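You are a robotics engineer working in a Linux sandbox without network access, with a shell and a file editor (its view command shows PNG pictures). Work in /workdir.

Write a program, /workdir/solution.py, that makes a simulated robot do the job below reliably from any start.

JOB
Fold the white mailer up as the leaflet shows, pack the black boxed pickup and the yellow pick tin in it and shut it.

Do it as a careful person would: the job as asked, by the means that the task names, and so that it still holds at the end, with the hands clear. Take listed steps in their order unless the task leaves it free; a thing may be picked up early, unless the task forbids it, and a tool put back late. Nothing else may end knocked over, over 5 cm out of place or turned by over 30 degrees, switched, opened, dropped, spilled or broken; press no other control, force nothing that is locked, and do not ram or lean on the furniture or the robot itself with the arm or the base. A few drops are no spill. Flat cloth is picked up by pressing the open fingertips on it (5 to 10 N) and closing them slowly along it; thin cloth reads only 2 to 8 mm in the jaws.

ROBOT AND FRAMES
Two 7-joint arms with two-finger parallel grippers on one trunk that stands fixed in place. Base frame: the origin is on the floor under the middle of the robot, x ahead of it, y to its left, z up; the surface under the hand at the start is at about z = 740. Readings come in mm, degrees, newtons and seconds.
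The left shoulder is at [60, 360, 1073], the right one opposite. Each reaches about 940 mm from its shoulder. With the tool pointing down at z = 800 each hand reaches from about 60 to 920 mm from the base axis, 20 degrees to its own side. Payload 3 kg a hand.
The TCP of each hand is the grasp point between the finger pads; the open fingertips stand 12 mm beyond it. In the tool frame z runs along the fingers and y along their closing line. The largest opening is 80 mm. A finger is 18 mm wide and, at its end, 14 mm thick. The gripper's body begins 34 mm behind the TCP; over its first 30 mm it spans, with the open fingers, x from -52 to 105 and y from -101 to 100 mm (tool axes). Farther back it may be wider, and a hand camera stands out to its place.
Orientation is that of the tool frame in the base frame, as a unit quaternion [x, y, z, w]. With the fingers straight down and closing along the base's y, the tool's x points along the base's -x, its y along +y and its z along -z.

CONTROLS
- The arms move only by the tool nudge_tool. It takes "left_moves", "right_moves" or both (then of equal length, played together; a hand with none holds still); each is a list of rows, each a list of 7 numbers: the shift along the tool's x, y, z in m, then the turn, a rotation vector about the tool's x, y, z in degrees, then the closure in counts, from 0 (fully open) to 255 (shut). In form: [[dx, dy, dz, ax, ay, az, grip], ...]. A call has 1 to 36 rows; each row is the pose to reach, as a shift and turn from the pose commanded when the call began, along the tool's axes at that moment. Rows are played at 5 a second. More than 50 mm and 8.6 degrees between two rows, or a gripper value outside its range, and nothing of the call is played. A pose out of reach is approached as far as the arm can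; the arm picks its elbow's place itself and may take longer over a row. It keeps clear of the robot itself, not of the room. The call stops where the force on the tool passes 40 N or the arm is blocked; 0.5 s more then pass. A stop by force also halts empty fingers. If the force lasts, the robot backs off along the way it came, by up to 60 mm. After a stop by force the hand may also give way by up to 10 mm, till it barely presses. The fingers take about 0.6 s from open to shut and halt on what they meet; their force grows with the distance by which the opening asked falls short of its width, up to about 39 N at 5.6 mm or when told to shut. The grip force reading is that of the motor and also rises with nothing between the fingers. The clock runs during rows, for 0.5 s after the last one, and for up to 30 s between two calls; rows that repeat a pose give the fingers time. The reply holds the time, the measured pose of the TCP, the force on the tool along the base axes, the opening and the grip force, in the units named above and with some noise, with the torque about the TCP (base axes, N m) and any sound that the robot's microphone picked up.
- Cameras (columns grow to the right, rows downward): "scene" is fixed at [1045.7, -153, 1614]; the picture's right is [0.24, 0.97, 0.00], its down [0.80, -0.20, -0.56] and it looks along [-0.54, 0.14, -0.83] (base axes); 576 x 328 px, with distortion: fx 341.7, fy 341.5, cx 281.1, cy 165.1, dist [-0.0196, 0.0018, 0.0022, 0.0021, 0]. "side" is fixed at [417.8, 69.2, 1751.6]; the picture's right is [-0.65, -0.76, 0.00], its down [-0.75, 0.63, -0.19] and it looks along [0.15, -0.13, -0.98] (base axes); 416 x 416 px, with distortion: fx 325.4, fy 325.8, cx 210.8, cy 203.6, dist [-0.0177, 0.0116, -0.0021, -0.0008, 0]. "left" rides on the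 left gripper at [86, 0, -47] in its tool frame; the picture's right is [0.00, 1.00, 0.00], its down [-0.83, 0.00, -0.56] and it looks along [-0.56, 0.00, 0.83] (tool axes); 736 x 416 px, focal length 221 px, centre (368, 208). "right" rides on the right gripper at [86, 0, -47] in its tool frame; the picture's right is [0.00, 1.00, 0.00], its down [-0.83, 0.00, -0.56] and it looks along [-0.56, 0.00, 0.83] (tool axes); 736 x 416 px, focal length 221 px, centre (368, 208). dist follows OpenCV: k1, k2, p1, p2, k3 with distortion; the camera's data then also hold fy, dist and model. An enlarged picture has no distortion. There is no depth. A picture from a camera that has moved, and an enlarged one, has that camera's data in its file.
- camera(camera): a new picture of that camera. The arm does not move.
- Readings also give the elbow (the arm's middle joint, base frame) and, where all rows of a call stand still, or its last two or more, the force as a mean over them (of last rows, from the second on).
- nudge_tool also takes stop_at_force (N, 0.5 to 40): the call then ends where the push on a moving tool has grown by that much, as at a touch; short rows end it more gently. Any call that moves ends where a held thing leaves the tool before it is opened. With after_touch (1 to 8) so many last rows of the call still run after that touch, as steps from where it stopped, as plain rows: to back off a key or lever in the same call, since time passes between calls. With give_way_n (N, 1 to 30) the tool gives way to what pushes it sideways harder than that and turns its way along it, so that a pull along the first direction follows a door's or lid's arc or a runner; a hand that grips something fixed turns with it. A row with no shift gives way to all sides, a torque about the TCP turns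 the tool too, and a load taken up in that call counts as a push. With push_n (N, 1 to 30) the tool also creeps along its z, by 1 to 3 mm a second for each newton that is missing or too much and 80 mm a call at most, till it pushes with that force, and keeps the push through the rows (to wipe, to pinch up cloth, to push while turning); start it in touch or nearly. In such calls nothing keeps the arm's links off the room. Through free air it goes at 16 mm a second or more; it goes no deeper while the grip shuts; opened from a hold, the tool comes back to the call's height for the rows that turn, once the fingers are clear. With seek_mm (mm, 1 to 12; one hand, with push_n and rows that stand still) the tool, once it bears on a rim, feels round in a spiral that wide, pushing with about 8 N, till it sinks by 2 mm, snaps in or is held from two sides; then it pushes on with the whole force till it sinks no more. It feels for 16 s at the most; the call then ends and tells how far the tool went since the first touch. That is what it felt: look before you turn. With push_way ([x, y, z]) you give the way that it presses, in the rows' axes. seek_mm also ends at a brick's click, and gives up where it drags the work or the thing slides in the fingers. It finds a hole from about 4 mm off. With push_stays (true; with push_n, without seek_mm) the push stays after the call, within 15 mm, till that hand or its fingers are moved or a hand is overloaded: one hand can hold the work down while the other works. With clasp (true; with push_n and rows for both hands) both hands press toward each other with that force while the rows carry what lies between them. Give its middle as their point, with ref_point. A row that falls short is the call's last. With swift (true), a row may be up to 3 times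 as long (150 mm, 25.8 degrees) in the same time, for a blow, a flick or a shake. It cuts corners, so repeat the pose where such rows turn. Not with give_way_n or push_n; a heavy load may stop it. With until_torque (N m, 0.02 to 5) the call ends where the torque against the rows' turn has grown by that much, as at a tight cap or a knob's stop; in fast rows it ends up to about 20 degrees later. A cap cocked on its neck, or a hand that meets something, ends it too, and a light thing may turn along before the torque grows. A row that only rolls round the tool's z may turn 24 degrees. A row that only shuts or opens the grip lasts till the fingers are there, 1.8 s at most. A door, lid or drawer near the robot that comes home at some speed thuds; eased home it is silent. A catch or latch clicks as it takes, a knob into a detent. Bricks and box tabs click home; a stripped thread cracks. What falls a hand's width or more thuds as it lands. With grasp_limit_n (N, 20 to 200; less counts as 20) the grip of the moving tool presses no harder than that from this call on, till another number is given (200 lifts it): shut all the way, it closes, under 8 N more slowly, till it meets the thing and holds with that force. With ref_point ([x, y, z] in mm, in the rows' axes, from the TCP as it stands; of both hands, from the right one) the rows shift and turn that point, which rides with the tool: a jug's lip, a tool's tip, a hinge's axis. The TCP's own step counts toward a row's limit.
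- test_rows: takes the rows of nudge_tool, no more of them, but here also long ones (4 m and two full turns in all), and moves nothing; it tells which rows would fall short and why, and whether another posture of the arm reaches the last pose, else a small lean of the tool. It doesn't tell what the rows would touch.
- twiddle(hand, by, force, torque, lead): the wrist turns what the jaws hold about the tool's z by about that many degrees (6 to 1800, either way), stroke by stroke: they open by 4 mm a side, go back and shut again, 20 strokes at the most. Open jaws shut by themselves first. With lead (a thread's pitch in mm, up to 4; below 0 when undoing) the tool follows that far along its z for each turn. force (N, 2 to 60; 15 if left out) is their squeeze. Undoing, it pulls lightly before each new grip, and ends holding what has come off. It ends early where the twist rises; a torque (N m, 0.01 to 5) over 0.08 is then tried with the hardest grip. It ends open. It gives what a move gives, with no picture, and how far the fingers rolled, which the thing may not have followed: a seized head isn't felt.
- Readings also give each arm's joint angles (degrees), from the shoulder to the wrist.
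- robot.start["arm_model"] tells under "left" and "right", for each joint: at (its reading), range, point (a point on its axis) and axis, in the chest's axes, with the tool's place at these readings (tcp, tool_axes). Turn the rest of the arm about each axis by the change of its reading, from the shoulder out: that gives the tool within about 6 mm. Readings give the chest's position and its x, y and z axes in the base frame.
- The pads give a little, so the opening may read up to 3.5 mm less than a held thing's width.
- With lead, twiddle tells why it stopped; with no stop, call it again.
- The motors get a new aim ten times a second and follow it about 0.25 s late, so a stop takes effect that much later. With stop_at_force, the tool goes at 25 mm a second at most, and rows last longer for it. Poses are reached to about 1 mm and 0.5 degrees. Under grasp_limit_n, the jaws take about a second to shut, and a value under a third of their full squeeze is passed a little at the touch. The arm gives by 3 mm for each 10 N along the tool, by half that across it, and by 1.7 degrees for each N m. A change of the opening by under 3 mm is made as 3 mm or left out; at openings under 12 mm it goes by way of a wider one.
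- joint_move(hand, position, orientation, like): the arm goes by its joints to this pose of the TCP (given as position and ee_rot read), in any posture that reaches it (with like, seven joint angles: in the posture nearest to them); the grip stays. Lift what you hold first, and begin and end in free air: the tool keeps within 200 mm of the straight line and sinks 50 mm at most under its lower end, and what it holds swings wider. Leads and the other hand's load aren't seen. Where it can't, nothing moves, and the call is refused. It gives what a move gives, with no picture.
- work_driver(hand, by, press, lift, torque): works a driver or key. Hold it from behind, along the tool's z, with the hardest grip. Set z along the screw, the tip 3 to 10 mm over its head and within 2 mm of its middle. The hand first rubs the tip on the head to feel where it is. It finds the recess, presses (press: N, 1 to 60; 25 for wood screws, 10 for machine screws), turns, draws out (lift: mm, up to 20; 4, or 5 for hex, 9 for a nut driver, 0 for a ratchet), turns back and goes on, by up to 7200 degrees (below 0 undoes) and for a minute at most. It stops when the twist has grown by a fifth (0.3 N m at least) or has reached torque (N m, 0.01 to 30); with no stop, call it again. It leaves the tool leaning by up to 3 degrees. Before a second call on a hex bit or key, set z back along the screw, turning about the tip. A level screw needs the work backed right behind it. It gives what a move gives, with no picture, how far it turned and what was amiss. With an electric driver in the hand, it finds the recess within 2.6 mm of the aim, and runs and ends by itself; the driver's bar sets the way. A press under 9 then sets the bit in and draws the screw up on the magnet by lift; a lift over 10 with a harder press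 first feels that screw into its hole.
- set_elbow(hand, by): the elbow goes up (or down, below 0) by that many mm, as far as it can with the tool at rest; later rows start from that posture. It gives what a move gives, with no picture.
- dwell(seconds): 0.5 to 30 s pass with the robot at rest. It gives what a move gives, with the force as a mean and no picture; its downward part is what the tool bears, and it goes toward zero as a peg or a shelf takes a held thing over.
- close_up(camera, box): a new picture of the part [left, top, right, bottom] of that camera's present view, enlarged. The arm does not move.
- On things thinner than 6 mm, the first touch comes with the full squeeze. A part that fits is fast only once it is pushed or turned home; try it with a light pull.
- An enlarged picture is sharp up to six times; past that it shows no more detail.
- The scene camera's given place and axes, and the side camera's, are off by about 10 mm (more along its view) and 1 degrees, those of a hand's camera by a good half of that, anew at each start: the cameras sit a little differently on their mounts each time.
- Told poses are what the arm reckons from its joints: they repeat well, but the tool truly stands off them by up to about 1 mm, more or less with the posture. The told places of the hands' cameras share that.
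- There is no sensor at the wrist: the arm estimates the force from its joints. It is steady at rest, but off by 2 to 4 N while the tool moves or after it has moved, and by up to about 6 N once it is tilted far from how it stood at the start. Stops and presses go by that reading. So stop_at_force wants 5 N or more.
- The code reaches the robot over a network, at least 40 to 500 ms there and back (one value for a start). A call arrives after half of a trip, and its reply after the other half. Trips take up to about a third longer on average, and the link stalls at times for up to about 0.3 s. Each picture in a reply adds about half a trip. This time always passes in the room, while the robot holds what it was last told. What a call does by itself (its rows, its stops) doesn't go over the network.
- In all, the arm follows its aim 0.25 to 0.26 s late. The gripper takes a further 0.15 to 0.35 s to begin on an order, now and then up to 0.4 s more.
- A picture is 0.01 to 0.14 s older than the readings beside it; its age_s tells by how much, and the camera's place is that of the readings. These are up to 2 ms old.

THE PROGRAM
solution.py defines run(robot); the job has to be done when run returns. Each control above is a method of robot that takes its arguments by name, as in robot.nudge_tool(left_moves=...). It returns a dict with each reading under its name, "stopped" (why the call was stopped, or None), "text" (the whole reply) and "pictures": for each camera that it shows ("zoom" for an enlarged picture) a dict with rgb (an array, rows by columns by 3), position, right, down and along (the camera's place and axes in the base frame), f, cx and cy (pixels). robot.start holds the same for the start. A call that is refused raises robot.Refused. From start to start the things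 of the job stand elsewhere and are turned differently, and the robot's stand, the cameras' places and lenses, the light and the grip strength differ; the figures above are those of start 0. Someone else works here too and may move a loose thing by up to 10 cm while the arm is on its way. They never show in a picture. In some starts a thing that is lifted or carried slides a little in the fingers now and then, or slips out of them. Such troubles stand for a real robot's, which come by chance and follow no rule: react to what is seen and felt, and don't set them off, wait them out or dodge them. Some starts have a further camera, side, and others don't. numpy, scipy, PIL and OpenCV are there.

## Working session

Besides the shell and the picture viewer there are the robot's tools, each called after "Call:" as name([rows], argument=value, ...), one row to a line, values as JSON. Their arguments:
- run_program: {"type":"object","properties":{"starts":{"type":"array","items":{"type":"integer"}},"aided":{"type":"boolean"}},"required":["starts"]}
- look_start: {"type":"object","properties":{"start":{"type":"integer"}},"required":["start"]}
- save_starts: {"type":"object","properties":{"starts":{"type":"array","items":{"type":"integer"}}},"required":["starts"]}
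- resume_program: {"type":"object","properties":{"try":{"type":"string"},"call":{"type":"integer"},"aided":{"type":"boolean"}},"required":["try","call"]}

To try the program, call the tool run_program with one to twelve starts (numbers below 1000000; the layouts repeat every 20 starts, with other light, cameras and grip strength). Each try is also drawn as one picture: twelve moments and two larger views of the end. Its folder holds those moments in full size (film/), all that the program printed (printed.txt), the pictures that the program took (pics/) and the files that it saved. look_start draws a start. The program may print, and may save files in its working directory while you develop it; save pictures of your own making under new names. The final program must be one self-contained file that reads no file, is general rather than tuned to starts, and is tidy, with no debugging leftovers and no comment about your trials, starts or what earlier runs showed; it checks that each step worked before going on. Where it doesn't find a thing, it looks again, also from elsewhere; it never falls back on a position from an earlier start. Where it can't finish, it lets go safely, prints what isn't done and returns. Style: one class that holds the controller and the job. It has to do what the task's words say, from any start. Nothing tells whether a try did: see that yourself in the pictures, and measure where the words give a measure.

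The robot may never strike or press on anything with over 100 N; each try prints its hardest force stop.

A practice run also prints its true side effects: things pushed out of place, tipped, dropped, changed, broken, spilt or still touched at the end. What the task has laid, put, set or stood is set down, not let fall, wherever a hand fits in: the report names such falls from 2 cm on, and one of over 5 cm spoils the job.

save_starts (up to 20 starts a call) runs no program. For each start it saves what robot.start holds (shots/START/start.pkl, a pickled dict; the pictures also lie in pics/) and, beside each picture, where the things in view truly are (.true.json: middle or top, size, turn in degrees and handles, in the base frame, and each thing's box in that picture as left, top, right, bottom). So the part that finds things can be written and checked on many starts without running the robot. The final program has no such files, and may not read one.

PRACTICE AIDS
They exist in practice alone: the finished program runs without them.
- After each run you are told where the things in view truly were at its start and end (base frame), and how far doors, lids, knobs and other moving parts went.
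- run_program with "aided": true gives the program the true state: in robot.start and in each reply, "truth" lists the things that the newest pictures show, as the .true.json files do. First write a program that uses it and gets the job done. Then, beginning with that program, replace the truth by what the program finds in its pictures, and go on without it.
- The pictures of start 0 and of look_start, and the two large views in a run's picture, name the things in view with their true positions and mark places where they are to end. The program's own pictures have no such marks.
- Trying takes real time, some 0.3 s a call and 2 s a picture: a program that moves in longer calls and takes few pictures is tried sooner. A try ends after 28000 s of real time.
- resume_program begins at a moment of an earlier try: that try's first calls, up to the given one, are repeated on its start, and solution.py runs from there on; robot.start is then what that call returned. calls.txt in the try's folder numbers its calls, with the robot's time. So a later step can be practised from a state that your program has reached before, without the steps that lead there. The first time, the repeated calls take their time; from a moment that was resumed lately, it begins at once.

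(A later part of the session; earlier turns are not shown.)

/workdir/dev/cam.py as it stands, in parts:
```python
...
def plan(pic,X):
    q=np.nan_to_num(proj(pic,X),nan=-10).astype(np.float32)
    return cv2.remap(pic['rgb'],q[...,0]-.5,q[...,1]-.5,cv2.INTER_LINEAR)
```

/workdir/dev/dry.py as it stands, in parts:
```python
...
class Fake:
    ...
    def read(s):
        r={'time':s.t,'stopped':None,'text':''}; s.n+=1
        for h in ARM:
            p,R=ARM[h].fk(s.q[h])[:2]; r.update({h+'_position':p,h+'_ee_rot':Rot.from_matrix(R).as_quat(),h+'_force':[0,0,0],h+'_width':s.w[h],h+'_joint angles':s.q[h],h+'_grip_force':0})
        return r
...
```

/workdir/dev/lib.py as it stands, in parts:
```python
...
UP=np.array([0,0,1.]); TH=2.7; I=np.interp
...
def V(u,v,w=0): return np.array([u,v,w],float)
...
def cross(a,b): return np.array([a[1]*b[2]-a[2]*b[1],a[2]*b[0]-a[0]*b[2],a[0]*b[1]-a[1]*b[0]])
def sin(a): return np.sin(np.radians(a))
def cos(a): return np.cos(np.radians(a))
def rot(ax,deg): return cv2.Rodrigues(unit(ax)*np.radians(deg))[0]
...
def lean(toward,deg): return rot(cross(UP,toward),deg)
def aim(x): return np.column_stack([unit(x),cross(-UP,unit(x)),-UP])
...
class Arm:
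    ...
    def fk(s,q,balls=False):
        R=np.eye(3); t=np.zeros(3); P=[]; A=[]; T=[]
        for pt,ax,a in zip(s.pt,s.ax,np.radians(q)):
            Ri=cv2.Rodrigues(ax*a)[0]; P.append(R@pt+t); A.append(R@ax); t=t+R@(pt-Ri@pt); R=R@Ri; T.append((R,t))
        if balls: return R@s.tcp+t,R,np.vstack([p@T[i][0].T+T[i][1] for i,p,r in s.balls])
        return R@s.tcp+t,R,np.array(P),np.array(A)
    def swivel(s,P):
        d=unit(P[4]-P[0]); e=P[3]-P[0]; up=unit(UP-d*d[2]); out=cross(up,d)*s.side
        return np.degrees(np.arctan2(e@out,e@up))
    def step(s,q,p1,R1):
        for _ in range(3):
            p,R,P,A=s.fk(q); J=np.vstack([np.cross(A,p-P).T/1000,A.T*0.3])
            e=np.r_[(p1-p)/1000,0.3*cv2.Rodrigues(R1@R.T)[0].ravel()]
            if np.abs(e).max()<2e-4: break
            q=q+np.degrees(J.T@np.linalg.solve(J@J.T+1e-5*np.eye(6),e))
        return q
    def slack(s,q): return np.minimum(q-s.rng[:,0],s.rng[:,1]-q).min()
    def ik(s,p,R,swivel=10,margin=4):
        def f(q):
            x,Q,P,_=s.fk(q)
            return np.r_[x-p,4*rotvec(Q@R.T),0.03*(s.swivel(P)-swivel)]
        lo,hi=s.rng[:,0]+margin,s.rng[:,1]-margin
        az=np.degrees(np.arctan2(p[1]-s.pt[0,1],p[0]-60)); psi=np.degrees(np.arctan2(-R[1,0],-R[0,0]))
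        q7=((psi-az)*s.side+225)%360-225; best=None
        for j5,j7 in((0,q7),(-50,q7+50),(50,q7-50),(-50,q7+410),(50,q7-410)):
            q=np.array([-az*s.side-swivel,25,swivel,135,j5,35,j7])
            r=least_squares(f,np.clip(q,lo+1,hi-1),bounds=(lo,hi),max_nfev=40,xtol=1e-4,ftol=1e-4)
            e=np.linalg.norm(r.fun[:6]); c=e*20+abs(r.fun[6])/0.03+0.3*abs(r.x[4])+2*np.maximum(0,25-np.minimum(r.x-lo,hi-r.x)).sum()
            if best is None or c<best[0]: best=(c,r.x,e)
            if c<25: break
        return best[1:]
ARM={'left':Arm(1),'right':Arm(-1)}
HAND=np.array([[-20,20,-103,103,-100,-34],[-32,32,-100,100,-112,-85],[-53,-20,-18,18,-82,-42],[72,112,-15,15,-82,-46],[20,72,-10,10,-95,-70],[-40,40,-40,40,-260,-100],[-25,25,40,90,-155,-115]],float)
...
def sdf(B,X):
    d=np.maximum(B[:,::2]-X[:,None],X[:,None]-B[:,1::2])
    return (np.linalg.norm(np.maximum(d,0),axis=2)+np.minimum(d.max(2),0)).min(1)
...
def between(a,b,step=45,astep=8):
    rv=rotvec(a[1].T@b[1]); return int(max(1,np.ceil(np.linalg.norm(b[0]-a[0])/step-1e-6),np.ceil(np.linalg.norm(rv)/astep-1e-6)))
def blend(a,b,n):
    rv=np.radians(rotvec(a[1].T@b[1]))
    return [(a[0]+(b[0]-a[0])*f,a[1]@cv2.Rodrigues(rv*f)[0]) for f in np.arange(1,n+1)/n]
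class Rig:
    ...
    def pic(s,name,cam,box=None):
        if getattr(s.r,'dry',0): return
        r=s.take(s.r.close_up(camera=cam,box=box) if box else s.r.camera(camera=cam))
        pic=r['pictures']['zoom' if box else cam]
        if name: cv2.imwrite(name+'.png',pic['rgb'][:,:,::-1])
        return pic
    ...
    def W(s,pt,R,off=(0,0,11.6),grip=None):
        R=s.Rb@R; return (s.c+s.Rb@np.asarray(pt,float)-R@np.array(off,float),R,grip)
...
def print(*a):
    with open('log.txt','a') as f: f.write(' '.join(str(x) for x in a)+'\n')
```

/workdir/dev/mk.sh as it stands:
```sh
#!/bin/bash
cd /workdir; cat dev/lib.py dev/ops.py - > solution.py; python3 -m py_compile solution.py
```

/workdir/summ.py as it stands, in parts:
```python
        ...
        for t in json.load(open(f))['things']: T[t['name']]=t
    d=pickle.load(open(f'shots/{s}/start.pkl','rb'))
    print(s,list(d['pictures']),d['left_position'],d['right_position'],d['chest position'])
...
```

```bash
cd /workdir; python3 - <<'EOF'
s=open('dev/lib.py').read()
s=s.replace("    def ik(s,p,R,swivel=10,margin=4):",'''    def postures(s,p,R):
        "postures that reach a pose, from elbow up to elbow far out"
        az=np.degrees(np.arctan2(p[1]-s.pt[0,1],p[0]-60)); out=[]
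        x0=s.pt[0]+V(500*cos(az),500*sin(az),-200); q=np.array([-az*s.side,20,0,125,0,35,0.]); a=s.fk(q)[:2]
        psi=np.degrees(np.arctan2(-R[1,0],-R[0,0])); q[6]=((psi-az)*s.side+225)%360-225; a=s.fk(q)[:2]
        for x in blend(a,(p,R),between(a,(p,R),80,20)): q=s.step(q,*x)
        q0=s.step(q,p,R)
        if np.linalg.norm(s.fk(q0)[0]-p)>2: return []
        for way in(1,-1):
            q=q0; prev=None
            for i in range(26):
                x,_,P,A=s.fk(q); sw=s.swivel(P); k=q.copy(); k[6]=(k[6]+225)%360-225
                if not -30<sw<80 and i: break
                if s.slack(k)>3 and -30<sw<80 and (not out or min(np.abs(k-o).max() for o,_ in out)>9): out.append((k,sw))
                n=np.linalg.svd(np.vstack([np.cross(A,x-P).T/1000,A.T]))[2][-1]
                n*=np.sign(n@prev) if prev is not None else way*np.sign(n[0]); prev=n; q=s.step(q+14*n,p,R)
        return out
    def ik(s,p,R,swivel=10,margin=4):''')
open('dev/lib.py','w').write(s)
EOF
cat > dev/feas.py <<'EOF'
import sys,json,glob
exec(open('/workdir/dev/lib.py').read().split('class Rig')[0])
def layout(n):
    T={t['name']:t for f in glob.glob(f'/workdir/shots/{n}/pics/*.true.json') for t in json.load(open(f))['things']}['white mailer']
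    return V(*T['centre'][:2],740),rot(UP,T['yaw']),T['yaw']
def follow(h,poses):
    A=ARM[h]; out=[]
    for q,sw in A.postures(*poses[0]):
        qs=[q]; ok=True
        for a,b in zip(poses,poses[1:]):
            for x in blend(a,b,between(a,b,60,15)): q=A.step(q,*x)
            qs.append(q); ok&=np.linalg.norm(A.fk(q)[0]-b[0])<2
        if ok: out.append((min(A.slack(k) for k in qs),sw,[A.fk(k,True) for k in qs]))
    return out
def fore(Fl,Fr):
    A=ARM['left']; m=999
    for (p,R,S),(po,Ro,So) in((Fl,Fr),(Fr,Fl)):
        m=min(m,(sdf(HAND[:5],(S[A.fore]-po)@Ro)-A.rad[A.fore]).min()+10,(np.linalg.norm(S[A.fore][:,None]-So,axis=2)-A.rad[A.fore][:,None]-A.rad).min())
    return m
def best(n,hh,hold,work):
    c,Rb,yaw=layout(n); W=lambda pt,R:(c+Rb@pt-Rb@R[:,2]*11.6,Rb@R)
    a=follow(hh,[W(*x) for x in hold]); b=follow(OTHER[hh],[W(*x) for x in work]); res=(-99,0,0,0,0)
    for sa,wa,Fa in a:
        for sb,wb,Fb in b:
            j=min(sa,sb)
            if 3*(j-4)<res[0]: continue
            f=min(fore(Fa[i if len(Fa)>1 else 0],x) for i,x in enumerate(Fb)); sc=min(f-25,3*(j-4),30)-0.02*(abs(wa-15)+abs(wb-15))
            if sc>res[0]: res=(sc,f,j,wa,wb)
    return res
def table(steps,ns=range(20)):
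    print('        ',*['%-22s'%k for k in steps])
    for n in ns:
        row='%2d %4d '%(n,layout(n)[2])
        for k,fn in steps.items():
            for hh in H:
                r=best(n,hh,*fn(SIDE[OTHER[hh]])); row+=' %3.0f%s'%(r[0],'(%2.0f,%2.0f)'%r[3:] if r[0]>-99 else '       ')
            row+='|'
        print(row,flush=True)
EOF
cat > /tmp/f1.py <<'EOF'
exec(open('/workdir/dev/feas.py').read())
F=V(0,-1); Bk=V(0,1)
table({'front1':lambda g:([(V(-45*g,3,3),aim(V(-g,0)))],[(V(42*g,-130,1),aim(V(g,0))),(V(42*g,-126,14),lean(F,10)@aim(V(g,0))),(V(42*g,-106,38),lean(F,10)@aim(V(g,0)))]),
'back1':lambda g:([(V(-45*g,3,3),aim(V(-g,0)))],[(V(100*g,212,1),aim(-V(17*g,49))),(V(100*g,170,97),aim(-V(17*g,49)))]),
'back2':lambda g:([(V(-188*g,0,3),aim(V(-g,0)))],[(V(0,272,35),aim(F)),(V(0,62,195),aim(F)),(V(0,-95,107),lean(Bk,10)@aim(F)),(V(0,20,8),aim(F))]),
'front2':lambda g:([(V(-188*g,0,3),aim(V(-g,0)))],[(V(-66*g,-128,8),aim(V(g,0))),(V(-66*g,-68,45),aim(V(g,0))),(V(-66*g,-26,8),lean(F,18)@aim(V(g,0)))])})
EOF
time python3 /tmp/f1.py
```

```text
         front1                 back1                  back2                  front2                
 0  -53   30(13,13) -36(-29,-27)| -99         30(17,16)| -99        -10(63,11)|  30(11,18) -38(63,19)|
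 1  -86   30(17,13)  30(24,13)|  30(17,11)  30(14,16)|  30(16,16)  30(12,10)|  30(16,15)  30(12,17)|
 2 -118  -10(79,12)  30(11,13)|  30(17,16)  12(11,71)|  26(77,11) -99       |  -3(77,15)  30(16,12)|
 3 -103   30(29,17)  30(19,16)|  30(18,14)  30(19,20)|  30(13,10)  30(14,13)|  30(22,15)  30(14,17)|
 4  -36   30(11,15) -13(-16,-19)|   8(19,78)  26(16, 1)|  30(14,30) -18(72, 6)|  30(14,15) -45(72,16)|
 5  -38   30(16,13) -22(-21,-27)| -99         30(10, 7)| -99        -57(77,11)|  30(18,12) -82(77,11)|
 6  -70   30(14,18)   7(64,11)|  29(14,54)  30(19,18)|  30(12,14)  29(44,13)|  30(12,16)   7(62,18)|
 7  -81  -13(32,10)   9(50,17)|  29(20,45)  30(11,12)|  29(16,71) -99       |  30(16,14)  -0(50,11)|
 8  -94   30(22,14)  30(12,11)|  30(13,16)  30(12,10)|  30(19,10)  30(14,15)|  30(19,18)  30(14,14)|
 9 -104   -7(76,15)  30(19,19)|  30(15,13)  19(19,57)| -99        -99       |  -3(74,10)  30(13,14)|
10  -88   27(11,19)  30(11,18)|  30(11,15)  30(11,18)|  30(18,10)  30(13,12)|  30(18,16)  30(13,14)|
11 -103   30(32,18)  30(11,18)|  30(11,15)  30(11,22)|  30(19,10)  30(13,14)|  30(19,15)  30(13,18)|
12  -96  -25(14,-26)  30(15,13)|  30(14,19)  30(15,10)|  14(18,77)   9(-27,14)|  30(18,11)   9(-27,16)|
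13  -63   30(19,13)   8(68,18)|  29(19,50)  30(12,13)|  30(16,12)  29(48,20)|  30(16,16)   4(67,17)|
14  -79  -99          9(37,18)|  29(19,56)  30(13,11)|   4(11,64)  21(41,17)|  -5(11,-19)  -8(41,12)|
15 -136  -12(-24,-28)  30(16,12)|  30(14, 5)  -5(16,66)| -20(78,18)  21(13, 9)| -47(78,19)  30(13,16)|
16 -100   22(25,19)  30(17,13)|  30(15,14)  30(17,11)|  30(13,19)  30(17,17)|  30(13,15)  30(17,15)|
17  -70   30(19,11)  17(69,19)|  29(19,40)  30(13,16)|  30(14,16)  30(31,11)|  30(14,17)  22(65,14)|
18 -102   24(19,33)  30(14,19)|  30(19,19)  30(14,19)|  29(11,17)  10(-26,13)|  30(11,17)  10(-26,15)|
19  -58  -21(13,-14)  -2(-19,-14)|  29(13,62)  30(11, 9)|  25(17,70)  11(62, 9)|  25(17,16) -18(62,20)|
real	0m21.987s
user	0m20.753s
sys	0m0.262s
```

```bash
cd /workdir; python3 - <<'EOF'
import pickle,cv2,numpy as np,sys
sys.path.insert(0,'dev'); from cam import *
ims=[]
xs=np.arange(1050,100,-3.); ys=np.arange(560,-600,-3.)
X=np.stack([*np.meshgrid(xs,ys,indexing='ij'),np.full((len(xs),len(ys)),741.)],-1)
for s in range(20):
    d=pickle.load(open(f'shots/{s}/start.pkl','rb')); P=d['pictures']
    im=plan(P['scene'],X)[:,:,::-1].copy()
    for x in(200,400,600,800,1000): r=int((1050-x)/3); im[r,::4]=(255,255,0)
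    for y in(-400,-200,0,200,400): c=int((560-y)/3); im[::4,c]=(255,255,0)
    cv2.putText(im,str(s),(5,22),0,0.8,(0,0,255),2); im[:,-2:]=0; im[-2:]=0; ims.append(im)
cv2.imwrite('/tmp/m.png',np.vstack([np.hstack(ims[i:i+5]) for i in range(0,20,5)]))
EOF
```

```text
(no output)
```

View /tmp/m.png

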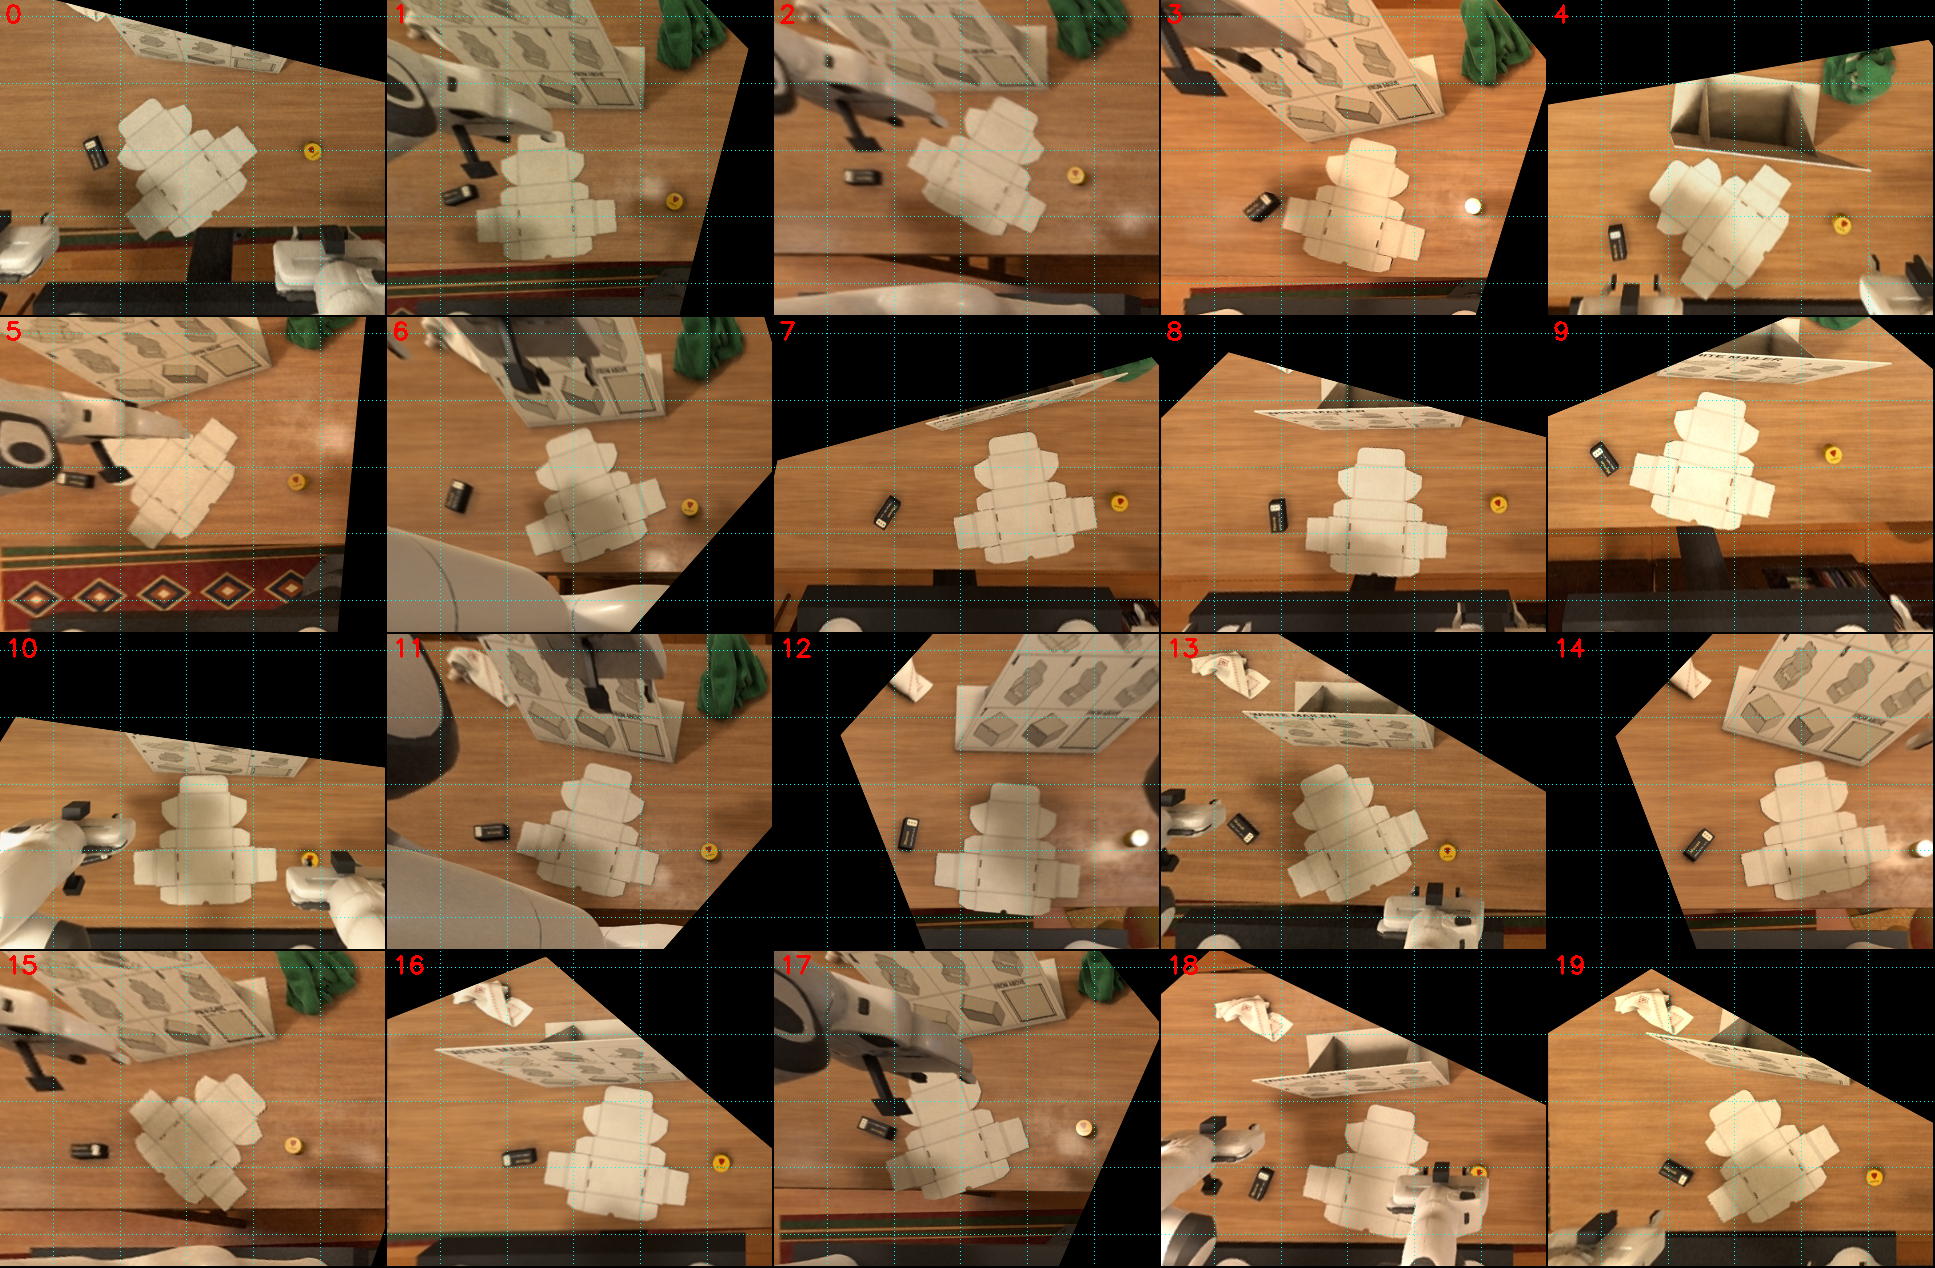

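```bash
cd /workdir
cat > /tmp/f1.py <<'EOF'
exec(open('/workdir/dev/feas.py').read())
F=V(0,-1); Bk=V(0,1)
L=[(x,y,a) for x in(300,340,440,535) for y in(0,-90,-170) for a in(-90,-102)]
layout=lambda n:(V(*L[n][:2],740),rot(UP,L[n][2]),L[n][2])
print(L)
table({'front1':lambda g:([(V(-45*g,3,3),aim(V(-g,0)))],[(V(42*g,-130,1),aim(V(g,0))),(V(42*g,-126,14),lean(F,10)@aim(V(g,0))),(V(42*g,-106,38),lean(F,10)@aim(V(g,0)))]),
'back1':lambda g:([(V(-45*g,3,3),aim(V(-g,0)))],[(V(100*g,212,1),aim(-V(17*g,49))),(V(100*g,170,97),aim(-V(17*g,49)))]),
'back2':lambda g:([(V(-188*g,0,3),aim(V(-g,0)))],[(V(0,272,35),aim(F)),(V(0,62,195),aim(F)),(V(0,-95,107),lean(Bk,10)@aim(F)),(V(0,20,8),aim(F))]),
'front2':lambda g:([(V(-188*g,0,3),aim(V(-g,0)))],[(V(-66*g,-128,8),aim(V(g,0))),(V(-66*g,-68,45),aim(V(g,0))),(V(-66*g,-26,8),lean(F,18)@aim(V(g,0)))])},range(len(L)))
EOF
sed -i "s/row='%2d %4d '%(n,layout(n)\[2\])/row='%2d %4d %4d %4d '%(n,*layout(n)[0][:2],layout(n)[2])/" dev/feas.py; sed -i '/^print(L)/d' /tmp/f1.py; python3 /tmp/f1.py
```

```text
         front1                 back1                  back2                  front2                
 0  300    0  -90   30(11,14)  30(11,14)|  30(11,13)  30(11,13)|  30(15,19)  30(15,19)|  30(15,12)  30(15,12)|
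 1  300    0 -102   30(12,15)  30(11,18)|  30(12,19)  30(11,15)|  30(13,17)  20(-19,10)|  30(13,18)  20(-19,17)|
 2  300  -90  -90   -1(18,17)  30(13,18)|  30(18,19)  30(13,16)|  22(14,78)  11(-25,11)|  30(14,14)  12(-25,14)|
 3  300  -90 -102   29(30,-10)  30(16,12)|  30(19,12)  30(16,19)|  16(19,15) -99       |  30(19,19) -99       |
 4  300 -170  -90  -99         27( 8,12)|  30(14,22)  27( 8,19)| -12(18,73)  -1(-24,13)|  20(18,40)  -1(-24,18)|
 5  300 -170 -102  -99         26(-5,19)|  30(15,19)  26(-5,11)|  -8(12,70) -99       |  29(12,48) -99       |
 6  340    0  -90   30(18,18)  30(18,18)|  30(18,15)  30(18,15)|  30(13,10)  30(13,10)|  30(13,17)  30(13,17)|
 7  340    0 -102   30(19,17)  30(18,14)|  30(11,17)  30(18,17)|  30(15,19)  30(16,11)|  30(15,15)  30(16,18)|
 8  340  -90  -90    6(26,21)  30(15,11)|  30(16,13)  30(15,18)|  29(18,63)  30(13,12)|  30(18,17)  30(13,14)|
 9  340  -90 -102   19(16,24)  30(14,13)|  30(16,11)  30(14,10)|  26(17,42)   8(-19,14)|  30(17,16)   8(-19,12)|
10  340 -170  -90  -99         30(14,17)|  30(15,33)  30(14,10)|   4(12,78)  26( 6,15)|  29(12,32)  26( 6,19)|
11  340 -170 -102  -99         30(16,11)|  30(16,18)  30(16,12)|   9(18,75)  -1(-24,18)|  30(18,14)  -1(-24,17)|
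12  440    0  -90   30(26,12)  30(26,12)|  30(16,21)  30(16,21)|  30(18,14)  30(18,14)|  30(18,12)  30(18,12)|
13  440    0 -102   29(58,18)  30(11,19)|  30(16,18)  29(11,38)|  30(22,12)  30(18,15)|  30(34,13)  30(18,18)|
14  440  -90  -90   30(26,15)  30(33,19)|  30(15,19)  30(12,11)|  30(17,12)  30(19,17)|  30(17,18)  30(19,16)|
15  440  -90 -102   29(57,13)  30(11,13)|  30(16,17)  30(11,27)|  30(16,11) -99       |  30(26,16)  30(13,15)|
16  440 -170  -90   30(31, 7)  29(43,15)|  30(19,30)  30(17,13)|  30(13,23) -99       |  30(13,15)  29(46,10)|
17  440 -170 -102   26(48, 8)  30(21,14)|  30(19,16)  30(12,24)|  30(14,10) -99       |  30(25,11)  30(16,19)|
18  535    0  -90   29(58,18)  29(58,18)|  30(16,21)  30(16,21)| -99        -99       |  30(27,15)  30(27,15)|
19  535    0 -102   10(79,11)  30(26,13)|  30(17,12)  27(16,58)|  29(38,18) -99       |  21(73,17)  30(18,13)|
20  535  -90  -90   29(48,13)  26(71,14)|  29(20,41)  30(14,16)|  30(14,17) -99       |  30(24,15)  29(46,19)|
21  535  -90 -102   14(67,18)  30(35,13)|  30(20,23) -99       |  30(28,15) -99       |  29(59,13)  30(21,17)|
22  535 -170  -90   29(55,17)  13(58,18)|  29(11,39) -99       |  30(17,15) -99       |  30(17,11)  16(63,11)|
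23  535 -170 -102   14(75,18)  29(47,17)|  30(11,22) -99       |  30(32,14) -99       |  29(47,17)  30(32,10)|
```

```bash
cd /workdir && ls dev && wc -l dev/*.py
```

```text
arms.pkl
base.py
cam.py
dry.py
drysum.py
feas.py
fitk.py
glitch.py
keep.py
keep2.py
kin.py
lib.py
mk.sh
nulls.py
ops.py
pr.sh
rect.py
  159 dev/base.py
   11 dev/cam.py
   26 dev/dry.py
   12 dev/drysum.py
   38 dev/feas.py
   18 dev/fitk.py
   29 dev/glitch.py
   31 dev/keep.py
   23 dev/keep2.py
   17 dev/kin.py
  251 dev/lib.py
   23 dev/nulls.py
   82 dev/ops.py
   23 dev/rect.py
  743 total
```

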